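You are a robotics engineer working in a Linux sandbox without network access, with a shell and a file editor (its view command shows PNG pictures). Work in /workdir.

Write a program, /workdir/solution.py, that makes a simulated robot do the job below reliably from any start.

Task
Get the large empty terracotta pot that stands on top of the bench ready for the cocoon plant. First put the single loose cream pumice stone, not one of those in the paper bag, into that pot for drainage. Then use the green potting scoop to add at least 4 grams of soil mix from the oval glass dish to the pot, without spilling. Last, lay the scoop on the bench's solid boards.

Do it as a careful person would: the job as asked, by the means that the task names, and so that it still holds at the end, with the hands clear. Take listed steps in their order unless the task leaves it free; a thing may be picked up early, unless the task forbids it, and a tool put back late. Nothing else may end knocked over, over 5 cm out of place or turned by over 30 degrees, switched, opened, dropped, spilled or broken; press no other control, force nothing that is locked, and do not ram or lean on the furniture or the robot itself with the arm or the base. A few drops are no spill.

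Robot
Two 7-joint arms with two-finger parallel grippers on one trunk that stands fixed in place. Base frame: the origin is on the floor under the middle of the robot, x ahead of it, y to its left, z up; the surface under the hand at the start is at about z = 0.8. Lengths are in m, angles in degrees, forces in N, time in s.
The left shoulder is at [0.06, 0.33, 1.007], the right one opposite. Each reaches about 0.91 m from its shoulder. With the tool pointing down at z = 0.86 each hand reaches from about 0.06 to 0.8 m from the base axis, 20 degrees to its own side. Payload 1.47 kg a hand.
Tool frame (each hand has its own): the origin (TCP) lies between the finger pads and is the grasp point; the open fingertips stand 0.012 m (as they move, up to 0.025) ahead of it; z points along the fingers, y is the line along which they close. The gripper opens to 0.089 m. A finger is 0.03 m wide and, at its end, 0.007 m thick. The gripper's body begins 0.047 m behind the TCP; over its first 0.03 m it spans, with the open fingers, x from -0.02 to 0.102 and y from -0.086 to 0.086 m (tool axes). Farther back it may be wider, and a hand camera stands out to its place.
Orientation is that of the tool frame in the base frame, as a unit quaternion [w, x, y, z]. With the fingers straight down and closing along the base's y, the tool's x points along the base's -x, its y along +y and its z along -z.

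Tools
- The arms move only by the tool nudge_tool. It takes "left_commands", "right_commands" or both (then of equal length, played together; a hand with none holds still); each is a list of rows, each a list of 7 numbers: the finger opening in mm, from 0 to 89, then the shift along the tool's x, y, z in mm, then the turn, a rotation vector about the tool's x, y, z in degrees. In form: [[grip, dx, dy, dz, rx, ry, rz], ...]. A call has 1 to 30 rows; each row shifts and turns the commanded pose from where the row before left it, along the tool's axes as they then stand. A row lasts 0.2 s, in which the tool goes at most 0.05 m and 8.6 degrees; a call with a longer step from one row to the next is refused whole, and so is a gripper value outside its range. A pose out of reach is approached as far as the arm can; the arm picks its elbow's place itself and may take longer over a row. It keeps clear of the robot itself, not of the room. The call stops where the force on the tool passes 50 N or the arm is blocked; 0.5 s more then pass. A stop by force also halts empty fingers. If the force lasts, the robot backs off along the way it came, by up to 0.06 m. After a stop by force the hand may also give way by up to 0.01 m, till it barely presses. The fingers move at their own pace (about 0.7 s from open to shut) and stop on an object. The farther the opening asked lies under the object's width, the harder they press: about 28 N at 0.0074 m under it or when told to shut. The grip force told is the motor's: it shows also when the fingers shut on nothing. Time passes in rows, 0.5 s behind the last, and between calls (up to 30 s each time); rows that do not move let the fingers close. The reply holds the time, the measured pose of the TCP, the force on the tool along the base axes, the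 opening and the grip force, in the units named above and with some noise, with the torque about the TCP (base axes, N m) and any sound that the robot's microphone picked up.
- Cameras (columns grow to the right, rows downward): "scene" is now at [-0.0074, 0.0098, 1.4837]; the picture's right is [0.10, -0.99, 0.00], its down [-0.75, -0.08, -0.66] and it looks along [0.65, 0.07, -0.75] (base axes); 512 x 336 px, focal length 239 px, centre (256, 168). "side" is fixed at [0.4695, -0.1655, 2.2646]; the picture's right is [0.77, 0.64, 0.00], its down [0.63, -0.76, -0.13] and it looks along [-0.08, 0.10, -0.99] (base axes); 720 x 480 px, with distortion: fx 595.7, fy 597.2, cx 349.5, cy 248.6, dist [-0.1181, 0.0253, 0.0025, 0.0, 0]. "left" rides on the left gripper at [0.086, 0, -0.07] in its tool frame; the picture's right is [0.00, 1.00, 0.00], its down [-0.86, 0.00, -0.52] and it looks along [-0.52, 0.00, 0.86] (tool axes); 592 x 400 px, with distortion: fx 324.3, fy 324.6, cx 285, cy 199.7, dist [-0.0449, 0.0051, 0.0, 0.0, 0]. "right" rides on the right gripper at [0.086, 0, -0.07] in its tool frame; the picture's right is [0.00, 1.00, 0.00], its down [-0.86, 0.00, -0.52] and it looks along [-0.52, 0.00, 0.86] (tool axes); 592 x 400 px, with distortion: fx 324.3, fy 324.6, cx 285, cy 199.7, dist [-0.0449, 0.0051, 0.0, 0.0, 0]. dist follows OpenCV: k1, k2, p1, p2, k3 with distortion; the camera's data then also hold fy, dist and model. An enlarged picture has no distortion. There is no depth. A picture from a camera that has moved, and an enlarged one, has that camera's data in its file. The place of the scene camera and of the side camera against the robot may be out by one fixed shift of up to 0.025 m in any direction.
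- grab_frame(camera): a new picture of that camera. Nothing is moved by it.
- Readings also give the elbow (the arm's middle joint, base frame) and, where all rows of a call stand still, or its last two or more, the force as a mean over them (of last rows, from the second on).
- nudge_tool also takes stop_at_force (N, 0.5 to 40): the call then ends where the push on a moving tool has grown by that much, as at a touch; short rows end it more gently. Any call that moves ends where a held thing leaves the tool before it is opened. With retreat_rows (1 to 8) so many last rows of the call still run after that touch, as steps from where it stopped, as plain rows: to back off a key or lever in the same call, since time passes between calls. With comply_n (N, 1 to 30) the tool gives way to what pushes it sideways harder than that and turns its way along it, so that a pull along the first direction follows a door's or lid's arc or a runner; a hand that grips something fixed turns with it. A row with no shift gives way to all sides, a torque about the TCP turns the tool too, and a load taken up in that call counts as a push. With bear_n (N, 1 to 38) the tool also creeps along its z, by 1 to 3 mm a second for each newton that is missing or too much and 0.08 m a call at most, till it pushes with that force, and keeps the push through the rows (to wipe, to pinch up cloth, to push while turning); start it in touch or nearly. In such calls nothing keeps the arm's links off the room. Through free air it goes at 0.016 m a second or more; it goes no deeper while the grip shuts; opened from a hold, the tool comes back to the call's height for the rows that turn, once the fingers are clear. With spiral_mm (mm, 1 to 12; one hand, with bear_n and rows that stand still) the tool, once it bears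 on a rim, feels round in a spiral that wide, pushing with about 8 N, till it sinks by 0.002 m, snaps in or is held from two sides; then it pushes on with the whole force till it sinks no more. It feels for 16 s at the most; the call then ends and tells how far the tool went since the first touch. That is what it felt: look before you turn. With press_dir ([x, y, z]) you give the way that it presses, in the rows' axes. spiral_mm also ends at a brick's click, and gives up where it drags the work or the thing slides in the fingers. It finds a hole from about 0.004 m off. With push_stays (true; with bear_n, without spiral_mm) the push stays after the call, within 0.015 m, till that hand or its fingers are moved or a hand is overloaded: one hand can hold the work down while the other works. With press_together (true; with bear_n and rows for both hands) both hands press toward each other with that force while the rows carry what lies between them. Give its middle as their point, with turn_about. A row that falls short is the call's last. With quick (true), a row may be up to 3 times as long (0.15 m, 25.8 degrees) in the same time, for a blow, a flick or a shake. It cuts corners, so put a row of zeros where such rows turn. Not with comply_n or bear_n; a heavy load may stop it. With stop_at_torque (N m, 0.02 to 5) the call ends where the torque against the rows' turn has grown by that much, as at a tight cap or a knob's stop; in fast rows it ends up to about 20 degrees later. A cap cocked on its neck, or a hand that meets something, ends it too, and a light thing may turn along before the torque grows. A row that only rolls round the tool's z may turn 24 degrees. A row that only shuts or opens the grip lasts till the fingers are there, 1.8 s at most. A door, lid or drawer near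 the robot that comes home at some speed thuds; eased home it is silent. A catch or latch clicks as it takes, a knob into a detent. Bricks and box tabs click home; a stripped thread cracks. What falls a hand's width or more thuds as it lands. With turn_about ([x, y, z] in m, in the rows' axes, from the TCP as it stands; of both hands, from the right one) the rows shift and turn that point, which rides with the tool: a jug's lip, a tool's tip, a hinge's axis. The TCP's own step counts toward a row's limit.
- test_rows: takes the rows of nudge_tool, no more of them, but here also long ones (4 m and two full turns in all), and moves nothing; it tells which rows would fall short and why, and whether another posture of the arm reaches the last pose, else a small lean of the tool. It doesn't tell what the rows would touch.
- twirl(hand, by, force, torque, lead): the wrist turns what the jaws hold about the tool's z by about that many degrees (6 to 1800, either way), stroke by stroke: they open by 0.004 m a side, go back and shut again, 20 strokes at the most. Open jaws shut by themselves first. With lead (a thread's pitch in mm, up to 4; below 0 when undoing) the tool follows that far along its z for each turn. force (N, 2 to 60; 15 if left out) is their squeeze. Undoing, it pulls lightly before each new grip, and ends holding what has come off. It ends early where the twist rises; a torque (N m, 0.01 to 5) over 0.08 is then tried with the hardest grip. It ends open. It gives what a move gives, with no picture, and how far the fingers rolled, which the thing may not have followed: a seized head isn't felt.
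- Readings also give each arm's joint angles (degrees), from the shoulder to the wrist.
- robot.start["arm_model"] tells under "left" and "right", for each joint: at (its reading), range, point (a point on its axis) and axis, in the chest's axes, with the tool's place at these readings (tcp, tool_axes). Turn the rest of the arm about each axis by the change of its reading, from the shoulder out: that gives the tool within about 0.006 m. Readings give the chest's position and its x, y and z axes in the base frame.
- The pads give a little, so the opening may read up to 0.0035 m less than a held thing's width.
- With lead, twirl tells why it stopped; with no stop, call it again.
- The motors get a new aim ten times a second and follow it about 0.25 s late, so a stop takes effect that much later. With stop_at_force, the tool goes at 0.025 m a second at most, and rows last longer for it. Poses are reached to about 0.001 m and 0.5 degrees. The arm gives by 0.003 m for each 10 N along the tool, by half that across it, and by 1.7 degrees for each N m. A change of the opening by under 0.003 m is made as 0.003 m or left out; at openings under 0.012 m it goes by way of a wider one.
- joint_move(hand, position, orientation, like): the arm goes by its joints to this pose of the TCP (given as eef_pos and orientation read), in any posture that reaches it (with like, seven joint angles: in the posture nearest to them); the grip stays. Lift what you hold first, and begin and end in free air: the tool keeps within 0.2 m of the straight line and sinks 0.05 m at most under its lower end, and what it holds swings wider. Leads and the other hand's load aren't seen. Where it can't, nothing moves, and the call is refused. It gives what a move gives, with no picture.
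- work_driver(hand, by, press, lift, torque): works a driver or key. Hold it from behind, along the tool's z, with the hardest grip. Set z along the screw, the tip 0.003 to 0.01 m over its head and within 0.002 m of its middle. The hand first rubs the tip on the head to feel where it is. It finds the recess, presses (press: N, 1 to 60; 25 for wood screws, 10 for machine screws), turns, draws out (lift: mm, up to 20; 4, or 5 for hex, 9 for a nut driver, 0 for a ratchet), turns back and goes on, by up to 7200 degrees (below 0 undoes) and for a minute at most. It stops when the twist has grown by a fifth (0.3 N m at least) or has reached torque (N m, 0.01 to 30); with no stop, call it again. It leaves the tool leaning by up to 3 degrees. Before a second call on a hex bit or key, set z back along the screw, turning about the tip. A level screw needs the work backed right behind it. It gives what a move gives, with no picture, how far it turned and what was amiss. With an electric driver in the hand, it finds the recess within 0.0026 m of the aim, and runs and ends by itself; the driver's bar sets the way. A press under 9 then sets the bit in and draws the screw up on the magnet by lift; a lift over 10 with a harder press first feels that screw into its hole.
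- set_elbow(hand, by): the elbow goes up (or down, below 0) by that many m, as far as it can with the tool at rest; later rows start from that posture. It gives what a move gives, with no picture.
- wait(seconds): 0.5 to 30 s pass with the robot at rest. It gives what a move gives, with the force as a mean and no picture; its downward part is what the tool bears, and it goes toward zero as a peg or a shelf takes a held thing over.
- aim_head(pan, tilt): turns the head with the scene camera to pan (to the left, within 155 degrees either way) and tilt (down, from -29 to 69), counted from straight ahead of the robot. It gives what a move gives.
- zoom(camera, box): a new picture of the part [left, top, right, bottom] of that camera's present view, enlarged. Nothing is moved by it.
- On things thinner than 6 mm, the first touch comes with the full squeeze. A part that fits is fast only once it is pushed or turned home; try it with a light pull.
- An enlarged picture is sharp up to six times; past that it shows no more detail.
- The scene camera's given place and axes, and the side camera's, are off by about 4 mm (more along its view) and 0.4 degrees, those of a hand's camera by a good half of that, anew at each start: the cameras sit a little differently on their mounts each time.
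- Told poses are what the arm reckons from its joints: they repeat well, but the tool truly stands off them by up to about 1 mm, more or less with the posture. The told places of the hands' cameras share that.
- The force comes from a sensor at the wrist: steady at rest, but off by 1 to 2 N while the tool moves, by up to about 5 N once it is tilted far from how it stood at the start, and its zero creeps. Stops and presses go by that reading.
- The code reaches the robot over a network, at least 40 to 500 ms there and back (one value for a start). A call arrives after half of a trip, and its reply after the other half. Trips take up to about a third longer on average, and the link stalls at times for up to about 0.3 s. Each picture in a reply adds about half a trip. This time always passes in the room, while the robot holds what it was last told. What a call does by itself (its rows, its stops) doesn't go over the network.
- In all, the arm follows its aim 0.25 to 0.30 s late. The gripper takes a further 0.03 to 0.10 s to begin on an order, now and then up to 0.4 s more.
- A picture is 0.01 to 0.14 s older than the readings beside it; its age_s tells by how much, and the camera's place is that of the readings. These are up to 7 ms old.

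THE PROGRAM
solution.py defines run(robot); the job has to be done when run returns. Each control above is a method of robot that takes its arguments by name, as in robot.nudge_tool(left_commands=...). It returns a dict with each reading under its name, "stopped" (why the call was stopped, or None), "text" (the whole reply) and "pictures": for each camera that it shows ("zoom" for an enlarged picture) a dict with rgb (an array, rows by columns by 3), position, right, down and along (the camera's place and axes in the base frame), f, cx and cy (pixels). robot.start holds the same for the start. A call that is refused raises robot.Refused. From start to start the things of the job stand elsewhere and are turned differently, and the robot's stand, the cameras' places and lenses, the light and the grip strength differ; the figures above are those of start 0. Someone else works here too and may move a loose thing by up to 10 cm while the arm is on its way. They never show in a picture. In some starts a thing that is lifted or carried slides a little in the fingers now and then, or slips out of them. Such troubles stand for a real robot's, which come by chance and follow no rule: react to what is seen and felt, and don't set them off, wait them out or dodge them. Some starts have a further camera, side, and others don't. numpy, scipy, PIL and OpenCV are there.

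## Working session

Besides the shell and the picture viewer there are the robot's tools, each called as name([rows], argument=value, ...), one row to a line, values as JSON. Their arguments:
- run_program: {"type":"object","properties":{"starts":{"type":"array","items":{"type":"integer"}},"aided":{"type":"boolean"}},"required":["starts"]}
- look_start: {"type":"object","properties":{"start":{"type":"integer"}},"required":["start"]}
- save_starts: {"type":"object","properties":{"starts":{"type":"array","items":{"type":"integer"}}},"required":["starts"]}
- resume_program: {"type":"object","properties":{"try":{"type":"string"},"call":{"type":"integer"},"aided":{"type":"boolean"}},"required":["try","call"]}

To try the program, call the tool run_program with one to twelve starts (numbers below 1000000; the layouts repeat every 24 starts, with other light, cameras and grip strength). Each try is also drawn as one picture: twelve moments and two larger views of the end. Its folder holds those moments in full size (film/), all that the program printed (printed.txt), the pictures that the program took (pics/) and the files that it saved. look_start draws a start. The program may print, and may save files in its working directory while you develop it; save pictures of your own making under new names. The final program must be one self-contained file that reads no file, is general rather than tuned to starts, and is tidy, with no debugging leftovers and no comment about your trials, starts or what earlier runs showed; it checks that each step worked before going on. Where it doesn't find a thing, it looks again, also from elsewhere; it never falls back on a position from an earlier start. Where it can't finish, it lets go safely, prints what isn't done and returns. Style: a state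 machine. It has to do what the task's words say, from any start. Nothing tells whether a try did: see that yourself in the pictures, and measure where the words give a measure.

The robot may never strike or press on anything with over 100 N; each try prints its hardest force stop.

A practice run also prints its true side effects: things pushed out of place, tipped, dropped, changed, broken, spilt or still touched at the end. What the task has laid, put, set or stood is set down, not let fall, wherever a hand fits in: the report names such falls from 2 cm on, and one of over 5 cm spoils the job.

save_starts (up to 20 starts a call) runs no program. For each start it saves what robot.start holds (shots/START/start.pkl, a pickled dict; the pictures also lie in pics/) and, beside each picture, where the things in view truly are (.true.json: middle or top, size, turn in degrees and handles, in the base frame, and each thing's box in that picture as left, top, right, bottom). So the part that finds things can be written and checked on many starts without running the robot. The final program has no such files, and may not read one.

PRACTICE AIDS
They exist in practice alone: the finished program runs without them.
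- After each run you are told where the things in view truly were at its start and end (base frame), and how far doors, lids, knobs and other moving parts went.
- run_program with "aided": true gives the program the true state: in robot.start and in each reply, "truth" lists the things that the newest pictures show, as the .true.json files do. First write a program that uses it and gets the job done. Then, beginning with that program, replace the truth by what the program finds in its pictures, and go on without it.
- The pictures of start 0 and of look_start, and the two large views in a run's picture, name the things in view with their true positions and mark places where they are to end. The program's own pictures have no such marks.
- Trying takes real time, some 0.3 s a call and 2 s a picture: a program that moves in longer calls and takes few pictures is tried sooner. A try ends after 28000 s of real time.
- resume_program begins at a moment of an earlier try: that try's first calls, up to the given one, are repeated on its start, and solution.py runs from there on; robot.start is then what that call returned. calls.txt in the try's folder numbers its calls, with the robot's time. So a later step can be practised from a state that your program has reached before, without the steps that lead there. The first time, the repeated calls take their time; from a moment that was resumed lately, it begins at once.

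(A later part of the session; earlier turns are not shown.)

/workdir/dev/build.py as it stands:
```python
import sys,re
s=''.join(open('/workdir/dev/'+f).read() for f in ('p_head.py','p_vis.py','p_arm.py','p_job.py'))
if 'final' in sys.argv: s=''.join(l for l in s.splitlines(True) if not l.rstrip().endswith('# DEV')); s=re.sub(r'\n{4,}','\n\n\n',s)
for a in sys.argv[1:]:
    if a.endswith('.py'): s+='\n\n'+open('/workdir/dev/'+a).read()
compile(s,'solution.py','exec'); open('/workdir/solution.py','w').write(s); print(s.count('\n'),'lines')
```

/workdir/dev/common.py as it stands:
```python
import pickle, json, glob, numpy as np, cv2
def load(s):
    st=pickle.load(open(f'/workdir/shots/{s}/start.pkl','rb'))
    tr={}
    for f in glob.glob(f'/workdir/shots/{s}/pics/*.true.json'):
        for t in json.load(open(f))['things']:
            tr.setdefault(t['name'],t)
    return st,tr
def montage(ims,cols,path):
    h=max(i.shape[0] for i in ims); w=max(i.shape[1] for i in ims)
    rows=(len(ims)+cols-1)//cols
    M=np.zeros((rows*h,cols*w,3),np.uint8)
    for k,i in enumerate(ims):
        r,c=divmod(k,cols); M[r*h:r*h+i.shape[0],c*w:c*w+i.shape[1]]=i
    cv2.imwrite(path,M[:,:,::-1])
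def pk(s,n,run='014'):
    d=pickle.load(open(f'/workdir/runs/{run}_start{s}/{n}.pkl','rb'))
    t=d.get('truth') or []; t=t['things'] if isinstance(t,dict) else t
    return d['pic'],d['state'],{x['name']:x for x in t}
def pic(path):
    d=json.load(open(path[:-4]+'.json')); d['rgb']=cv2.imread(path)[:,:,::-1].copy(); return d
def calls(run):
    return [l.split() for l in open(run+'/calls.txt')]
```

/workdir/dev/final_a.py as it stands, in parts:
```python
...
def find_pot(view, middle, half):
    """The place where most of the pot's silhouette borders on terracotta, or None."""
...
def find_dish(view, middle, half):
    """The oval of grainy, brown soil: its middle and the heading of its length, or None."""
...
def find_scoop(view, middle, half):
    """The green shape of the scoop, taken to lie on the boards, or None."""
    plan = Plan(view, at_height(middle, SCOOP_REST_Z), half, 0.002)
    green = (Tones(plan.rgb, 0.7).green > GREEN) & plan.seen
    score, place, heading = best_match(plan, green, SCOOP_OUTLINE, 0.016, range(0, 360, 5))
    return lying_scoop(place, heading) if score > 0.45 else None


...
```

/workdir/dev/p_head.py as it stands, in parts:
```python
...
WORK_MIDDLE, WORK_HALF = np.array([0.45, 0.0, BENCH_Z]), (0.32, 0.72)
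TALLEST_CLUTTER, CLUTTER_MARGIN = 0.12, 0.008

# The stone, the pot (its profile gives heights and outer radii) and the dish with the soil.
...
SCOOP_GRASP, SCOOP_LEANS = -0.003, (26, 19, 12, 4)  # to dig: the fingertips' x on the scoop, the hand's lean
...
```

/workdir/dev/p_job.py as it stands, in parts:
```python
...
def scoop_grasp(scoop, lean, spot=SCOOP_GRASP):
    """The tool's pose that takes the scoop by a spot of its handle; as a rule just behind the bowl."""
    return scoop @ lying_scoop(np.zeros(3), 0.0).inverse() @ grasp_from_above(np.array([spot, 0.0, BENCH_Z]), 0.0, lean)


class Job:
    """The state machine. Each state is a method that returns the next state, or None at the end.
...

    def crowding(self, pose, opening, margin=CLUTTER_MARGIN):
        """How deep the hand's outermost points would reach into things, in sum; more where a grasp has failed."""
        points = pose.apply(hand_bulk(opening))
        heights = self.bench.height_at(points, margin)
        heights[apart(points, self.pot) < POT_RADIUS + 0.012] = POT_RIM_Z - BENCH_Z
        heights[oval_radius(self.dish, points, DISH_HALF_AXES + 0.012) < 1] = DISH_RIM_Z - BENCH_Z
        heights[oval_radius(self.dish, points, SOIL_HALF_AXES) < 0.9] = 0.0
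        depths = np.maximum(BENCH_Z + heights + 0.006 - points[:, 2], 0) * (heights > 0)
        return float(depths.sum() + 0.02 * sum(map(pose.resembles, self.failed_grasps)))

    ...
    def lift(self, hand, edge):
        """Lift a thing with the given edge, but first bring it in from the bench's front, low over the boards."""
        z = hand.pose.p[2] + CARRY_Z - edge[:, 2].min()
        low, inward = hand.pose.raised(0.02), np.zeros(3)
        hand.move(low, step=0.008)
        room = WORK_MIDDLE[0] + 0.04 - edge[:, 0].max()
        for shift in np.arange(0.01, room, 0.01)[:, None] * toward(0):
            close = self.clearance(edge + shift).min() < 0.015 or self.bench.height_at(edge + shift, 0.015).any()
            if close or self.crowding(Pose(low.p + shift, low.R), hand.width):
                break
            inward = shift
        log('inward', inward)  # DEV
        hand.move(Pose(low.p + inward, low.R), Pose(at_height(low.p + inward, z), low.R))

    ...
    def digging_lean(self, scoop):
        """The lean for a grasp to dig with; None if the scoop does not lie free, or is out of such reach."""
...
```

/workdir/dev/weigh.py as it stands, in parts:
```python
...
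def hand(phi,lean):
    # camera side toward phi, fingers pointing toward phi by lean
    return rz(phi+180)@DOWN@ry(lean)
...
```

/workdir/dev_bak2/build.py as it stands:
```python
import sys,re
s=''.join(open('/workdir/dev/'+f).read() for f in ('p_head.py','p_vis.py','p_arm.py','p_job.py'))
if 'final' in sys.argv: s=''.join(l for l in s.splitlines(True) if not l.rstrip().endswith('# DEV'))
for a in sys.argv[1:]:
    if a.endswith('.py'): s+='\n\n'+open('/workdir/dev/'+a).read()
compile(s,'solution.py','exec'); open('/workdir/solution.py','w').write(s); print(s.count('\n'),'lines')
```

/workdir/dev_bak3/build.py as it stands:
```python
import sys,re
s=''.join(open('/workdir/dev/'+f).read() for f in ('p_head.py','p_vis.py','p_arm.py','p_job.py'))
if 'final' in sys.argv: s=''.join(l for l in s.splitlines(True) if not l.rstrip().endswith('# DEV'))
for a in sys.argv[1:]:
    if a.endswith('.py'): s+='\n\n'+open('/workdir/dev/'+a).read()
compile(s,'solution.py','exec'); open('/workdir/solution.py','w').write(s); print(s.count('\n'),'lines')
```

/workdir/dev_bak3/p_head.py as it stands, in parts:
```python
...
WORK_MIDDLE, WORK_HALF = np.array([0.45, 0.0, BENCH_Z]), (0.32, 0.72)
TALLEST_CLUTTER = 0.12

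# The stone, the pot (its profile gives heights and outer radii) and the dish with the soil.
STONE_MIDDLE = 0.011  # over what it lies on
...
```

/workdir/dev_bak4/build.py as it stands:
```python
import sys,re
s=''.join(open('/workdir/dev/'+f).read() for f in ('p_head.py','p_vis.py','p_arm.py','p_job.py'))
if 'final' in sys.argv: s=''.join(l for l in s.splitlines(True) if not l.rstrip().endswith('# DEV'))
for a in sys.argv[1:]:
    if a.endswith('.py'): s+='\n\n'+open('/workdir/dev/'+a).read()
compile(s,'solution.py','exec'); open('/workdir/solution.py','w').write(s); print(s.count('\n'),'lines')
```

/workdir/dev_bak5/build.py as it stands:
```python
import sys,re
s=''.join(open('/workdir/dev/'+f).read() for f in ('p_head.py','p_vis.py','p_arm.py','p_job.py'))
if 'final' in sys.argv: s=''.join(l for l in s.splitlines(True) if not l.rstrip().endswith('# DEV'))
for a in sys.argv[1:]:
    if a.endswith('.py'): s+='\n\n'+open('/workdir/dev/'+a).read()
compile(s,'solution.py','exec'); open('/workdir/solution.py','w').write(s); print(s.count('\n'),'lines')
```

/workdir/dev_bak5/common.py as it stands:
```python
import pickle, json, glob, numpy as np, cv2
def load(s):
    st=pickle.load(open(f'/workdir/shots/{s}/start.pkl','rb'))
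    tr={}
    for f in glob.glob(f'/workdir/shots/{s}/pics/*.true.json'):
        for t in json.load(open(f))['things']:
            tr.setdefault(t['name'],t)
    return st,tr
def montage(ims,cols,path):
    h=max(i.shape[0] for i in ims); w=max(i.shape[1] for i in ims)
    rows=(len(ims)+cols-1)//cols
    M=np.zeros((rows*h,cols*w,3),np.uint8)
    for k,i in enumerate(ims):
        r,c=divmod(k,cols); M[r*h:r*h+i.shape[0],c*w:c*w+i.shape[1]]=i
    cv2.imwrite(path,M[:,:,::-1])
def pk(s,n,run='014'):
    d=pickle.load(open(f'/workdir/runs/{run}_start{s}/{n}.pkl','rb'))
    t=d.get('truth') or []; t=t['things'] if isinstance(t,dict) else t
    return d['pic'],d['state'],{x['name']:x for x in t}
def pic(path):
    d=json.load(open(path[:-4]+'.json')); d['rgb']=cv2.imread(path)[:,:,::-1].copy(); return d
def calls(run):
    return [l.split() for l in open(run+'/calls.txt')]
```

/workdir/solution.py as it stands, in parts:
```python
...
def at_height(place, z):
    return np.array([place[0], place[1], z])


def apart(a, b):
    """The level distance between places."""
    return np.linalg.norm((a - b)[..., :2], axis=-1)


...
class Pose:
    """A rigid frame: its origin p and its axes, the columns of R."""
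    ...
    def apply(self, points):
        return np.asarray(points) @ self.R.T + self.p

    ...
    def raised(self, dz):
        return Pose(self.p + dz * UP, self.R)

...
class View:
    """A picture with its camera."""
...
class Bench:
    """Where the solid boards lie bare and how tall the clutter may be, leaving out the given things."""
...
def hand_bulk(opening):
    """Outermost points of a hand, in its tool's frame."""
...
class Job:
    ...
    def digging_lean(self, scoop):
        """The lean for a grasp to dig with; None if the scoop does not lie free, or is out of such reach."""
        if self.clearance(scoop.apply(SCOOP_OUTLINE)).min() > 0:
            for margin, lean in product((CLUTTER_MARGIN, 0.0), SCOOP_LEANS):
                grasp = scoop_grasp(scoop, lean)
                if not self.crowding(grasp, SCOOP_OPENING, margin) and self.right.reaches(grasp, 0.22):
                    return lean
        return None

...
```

```bash
cd /workdir/dev; cat > q10.py <<'EOF'
import sys,os,glob,re,importlib.util,pickle,types
from common import *
os.makedirs('/tmp/q',exist_ok=True); os.chdir('/tmp/q')
spec=importlib.util.spec_from_file_location('S','/workdir/solution.py'); S=importlib.util.module_from_spec(spec); spec.loader.exec_module(S)
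st,_=load(0)
cases=pickle.load(open('/workdir/dev/bench_cases.pkl','rb')); print(len(cases), cases[0][-1])
class H:
    width=0.0096
    def __init__(s,p): s.pose=p; s.way=[]
    def move(s,*ps,**k): s.way+=ps; s.pose=ps[-1]
res={}
for s,f,sh,pot,dish,scoop,cream in cases:
    v=S.View(pic(f)); v.eye+=sh; dish=S.Pose(*dish); scoop=S.Pose(*scoop)
    things=[np.vstack([S.at_height(pot,S.BENCH_Z+z)+r*S.CIRCLE for z,r in S.POT_PROFILE]),np.vstack([dish.raised(dz).apply(S.CIRCLE*S.DISH_HALF_AXES) for dz in (-0.03,0.012)]),scoop.apply(S.SCOOP_OUTLINE)]
    j=S.Job(types.SimpleNamespace(start=st)); j.bench=S.Bench(v,things); j.pot=pot; j.dish=dish
    lean=j.digging_lean(scoop)
    if not lean: continue
    g=S.scoop_grasp(scoop,lean); h=H(g); j.lift(h,scoop.apply(S.SCOOP_OUTLINE)); p=h.way[1]
    c=np.r_[np.array(cream)[:2],0]
    def gap(p):
        pts=p.apply(S.hand_bulk(0.0096)); out=[]
        for cc,r,z in ((c,0.058,0.917),(c+[0,-0.16,0],0.047,0.877),(pot,0.063,0.898)):
            a=S.apart(pts,cc)-r; b=pts[:,2]-z
            out.append(np.where((a>0)|(b>0),np.hypot(np.maximum(a,0),np.maximum(b,0)),np.maximum(a,b)).min())
        return min(out)
    sft=p.p[0]-g.p[0]
    if sft>0.005: res.setdefault(s%24,[]).append((round(1000*gap(p)),round(100*sft)))
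for k in sorted(res): print(k,sorted(res[k])[:6])
EOF
python q10.py
python - <<'EOF'
def sub(fn, old, new):
    s = open(fn).read()
    assert s.count(old) == 1, (fn, old, s.count(old))
    open(fn, 'w').write(s.replace(old, new))
sub('/workdir/dev/p_job.py', "self.crowding(Pose(low.p + shift, low.R), hand.width):", "self.crowding(Pose(low.p + shift, low.R), hand.width, 0.035):")
EOF
python build.py; python q10.py
```

```text
51 [ 0.575 -0.335  0.858]
1268 lines
51 [ 0.575 -0.335  0.858]Traceback (most recent call last):
  File "/workdir/dev/q10.py", line 19, in <module>
    c=np.r_[np.array(cream)[:2],0]
            ~~~~~~~~~~~~~~~^^^^
IndexError: too many indices for array: array is 0-dimensional, but 1 were indexed
Traceback (most recent call last):
  File "/workdir/dev/q10.py", line 19, in <module>
    c=np.r_[np.array(cream)[:2],0]
            ~~~~~~~~~~~~~~~^^^^
IndexError: too many indices for array: array is 0-dimensional, but 1 were indexed
```

```bash
cd /workdir/dev; python - <<'EOF'
s=open('q10.py').read()
s=s.replace("res={}\n","""res={}
B={2:(.51,0),3:(.51,.05),4:(.51,.05),6:(.51,.05),7:(.51,.1),10:(.46,0),11:(.46,0),12:(.46,.1),14:(.51,.05),16:(.51,.1),17:(.46,.1),23:(.51,.05)}
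if not os.path.exists('/workdir/dev/bench_cases2.pkl'):
    pots={c[0]%24:c[3] for c in cases}; more=[]
    for d in sorted(glob.glob('/workdir/runs/03[346]_*')):
        n=int(d.split('start')[1]); fs=sorted(glob.glob(d+'/pics/*_scene.png'))
        f=[x for x in fs if int(os.path.basename(x)[:3])>30][0]
        if n%24 not in pots: continue
        f=f if cases[0][1].endswith('.png') else f[:-4]
        v=S.View(pic(f)); sh=pots[n%24]-S.find_pot(v,S.WORK_MIDDLE,S.WORK_HALF); v.eye+=sh
        di=S.find_dish(v,S.WORK_MIDDLE,S.WORK_HALF); sc=S.find_scoop(v,S.WORK_MIDDLE,S.WORK_HALF)
        more.append((n,f,sh,pots[n%24],(di.p,di.R),(sc.p,sc.R),None))
    pickle.dump(more,open('/workdir/dev/bench_cases2.pkl','wb'))
cases+=pickle.load(open('/workdir/dev/bench_cases2.pkl','rb'))
""").replace("c=np.r_[np.array(cream)[:2],0]","c=np.r_[np.array(B.get(s%24,(.46,.05)))+[.115,-.385],0]").replace("for k in sorted(res): print(k,sorted(res[k])[:6])","print(len(cases),'; '.join('%d: %s'%(k,sorted(res[k])[:3]) for k in sorted(res)))")
open('q10.py','w').write(s)
EOF
cp final_a.py ../solution.py; echo "before (gap mm, shift cm)"; python q10.py; python build.py; echo after; python q10.py
```

```text
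before (gap mm, shift cm)
51 [ 0.575 -0.335  0.858]
87 1: [(-6, 6), (1, 5), (1, 5)]; 2: [(43, 9), (44, 9), (45, 9)]; 4: [(18, 5), (18, 5), (18, 5)]; 5: [(35, 6), (35, 6), (35, 6)]; 8: [(1, 1), (1, 1), (1, 1)]; 9: [(16, 7), (16, 7), (17, 7)]; 10: [(7, 12), (9, 12), (16, 11)]; 11: [(5, 16), (12, 15), (22, 14)]; 13: [(24, 10), (26, 10), (28, 10)]; 14: [(64, 9), (65, 9), (65, 9)]; 15: [(30, 2), (31, 2), (32, 2)]; 19: [(17, 3), (19, 3), (24, 2)]; 20: [(37, 4), (38, 4), (38, 4)]; 21: [(50, 13), (50, 13), (52, 13)]; 22: [(21, 7), (21, 7), (29, 6)]; 23: [(94, 5), (95, 5), (95, 5)]
1268 lines
after
51 [ 0.575 -0.335  0.858]
87 1: [(8, 3), (10, 3), (17, 2)]; 2: [(43, 9), (44, 9), (45, 9)]; 4: [(18, 5), (21, 4), (22, 4)]; 5: [(35, 6), (35, 6), (35, 6)]; 9: [(21, 6), (28, 5), (29, 4)]; 10: [(35, 9), (36, 9), (45, 8)]; 11: [(32, 13), (39, 12), (40, 12)]; 13: [(40, 8), (42, 8), (52, 7)]; 14: [(64, 9), (65, 9), (65, 9)]; 20: [(37, 4), (38, 4), (38, 4)]; 21: [(50, 13), (50, 13), (52, 13)]; 22: [(29, 6), (31, 6), (31, 6)]; 23: [(94, 5), (95, 5), (95, 5)]
```

```bash
cd /workdir/dev; python - <<'EOF'
def sub(fn, old, new):
    s = open(fn).read()
    assert s.count(old) == 1, (fn, old, s.count(old))
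    open(fn, 'w').write(s.replace(old, new))
sub('p_job.py', "hand.width, 0.035):", "hand.width, WIDE_MARGIN):")
sub('p_head.py', "TALLEST_CLUTTER, CLUTTER_MARGIN = 0.12, 0.008\n", "TALLEST_CLUTTER = 0.12\nCLUTTER_MARGIN, WIDE_MARGIN = 0.008, 0.05  # from clutter: in a grasp, and in a move low over the boards\n")
s=open('q10.py').read()
s=s.replace("    sft=p.p[0]","    G.setdefault(s%24,[]).append((round(1000*gap(g)),lean))\n    sft=p.p[0]").replace("res={}\n","res={};G={}\n")
s+="print('grasp','; '.join('%d: %s'%(k,sorted(set(G[k]))[:2]) for k in sorted(G) if min(G[k])[0]<25))\n"
open('q10.py','w').write(s)
EOF
python build.py; python q10.py; cd /workdir; python - <<'EOF'
import glob,re
print('done')
EOF
```

```text
1269 lines
51 [ 0.575 -0.335  0.858]
87 1: [(16, 2), (17, 2), (21, 1)]; 2: [(43, 9), (44, 9), (45, 9)]; 4: [(30, 3), (32, 3), (35, 2)]; 5: [(45, 5), (45, 5), (45, 5)]; 9: [(26, 2), (28, 5), (29, 3)]; 10: [(45, 8), (46, 8), (50, 6)]; 11: [(41, 12), (48, 11), (59, 10)]; 13: [(57, 6), (59, 6), (61, 6)]; 14: [(64, 9), (65, 9), (65, 9)]; 20: [(37, 4), (38, 4), (38, 4)]; 21: [(50, 13), (50, 13), (52, 13)]; 22: [(39, 5), (41, 5), (51, 4)]; 23: [(94, 5), (95, 5), (95, 5)]
grasp 1: [(13, 26), (14, 26)]; 8: [(-4, 26)]; 12: [(16, 26), (20, 26)]; 17: [(14, 4), (20, 26)]; 18: [(14, 26), (15, 26)]; 20: [(20, 12), (21, 12)]
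done
```

```bash
cd /workdir/dev; sed -i 's/if min(G\[k\])\[0\]<25/if min(G[k])[0]<25 or min(x[1] for x in G[k])<26/; s/sorted(set(G\[k\]))\[:2\]/(min(G[k])[0],sorted({x[1] for x in G[k]}))/' q10.py; echo now; python q10.py | tail -1; for m in 0.018 0.025; do sed "s/product((CLUTTER_MARGIN, 0.0), SCOOP_LEANS)/product(($m, CLUTTER_MARGIN, 0.0), SCOOP_LEANS)/" -i ../solution.py; echo $m; python q10.py | tail -1; python build.py >/dev/null; done; cd ../runs; for n in 033_start344 034_start353 034_start356; do grep -h "^lean" $n/log.txt | tr '\n' ' '; echo; done; grep -h "^lean" 02[789]*/log.txt 03[345]*/log.txt | sort | uniq -c
```

```text
now
grasp 1: (13, [26]); 5: (94, [4]); 8: (-4, [26]); 9: (25, [19]); 12: (16, [26]); 17: (14, [4, 26]); 18: (14, [26]); 20: (20, [12]); 22: (73, [4]); 23: (88, [19])
0.018
grasp 1: (13, [26]); 5: (94, [4]); 8: (8, [19]); 9: (25, [19]); 12: (16, [26]); 15: (29, [19, 26]); 17: (14, [4, 26]); 18: (14, [26]); 20: (20, [12]); 22: (73, [4]); 23: (88, [19])
0.025
grasp 1: (13, [26]); 5: (94, [4]); 8: (8, [19]); 9: (25, [19]); 12: (16, [26]); 15: (44, [19]); 17: (14, [4, 26]); 18: (14, [26]); 19: (42, [19, 26]); 20: (20, [12]); 22: (73, [4]); 23: (88, [19])
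lean 26 lean 4 lean 26 
lean None 
lean 12 
      6 lean 12
      5 lean 19
     70 lean 26
      4 lean 4
     17 lean None
```

```bash
cd /workdir/dev; python - <<'EOF'
def sub(fn, old, new):
    s = open(fn).read()
    assert s.count(old) == 1, (fn, old, s.count(old))
    open(fn, 'w').write(s.replace(old, new))
sub('p_job.py', "product((CLUTTER_MARGIN, 0.0), SCOOP_LEANS)", "product(GRASP_MARGINS, SCOOP_LEANS)")
sub('p_job.py', "margin=CLUTTER_MARGIN)", "margin=GRASP_MARGINS[1])")
sub('p_job.py', "hand.width, WIDE_MARGIN):", "hand.width, SHIFT_MARGIN):")
sub('p_head.py', "CLUTTER_MARGIN, WIDE_MARGIN = 0.008, 0.05  # from clutter: in a grasp, and in a move low over the boards\n",
 "GRASP_MARGINS = (0.02, 0.008, 0.0)  # between a hand and clutter: ample, usual, least\nSHIFT_MARGIN = 0.05  # the same, while it moves low over the boards\n")
EOF
grep -n CLUTTER_MARGIN p_*.py; python build.py; python q10.py | tail -1; python build.py final; cp ../solution.py final_b.py; awk 'length>120' ../solution.py | wc -l
cat > moved.py <<'EOF'
print("see run output")
EOF
rm moved.py
```

```text
1270 lines
grasp 1: (13, [26]); 5: (94, [4]); 8: (8, [19]); 9: (25, [19]); 12: (16, [26]); 15: (44, [19]); 17: (14, [4, 26]); 18: (14, [26]); 20: (20, [12]); 22: (73, [4]); 23: (88, [19])
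1240 lines
0
```

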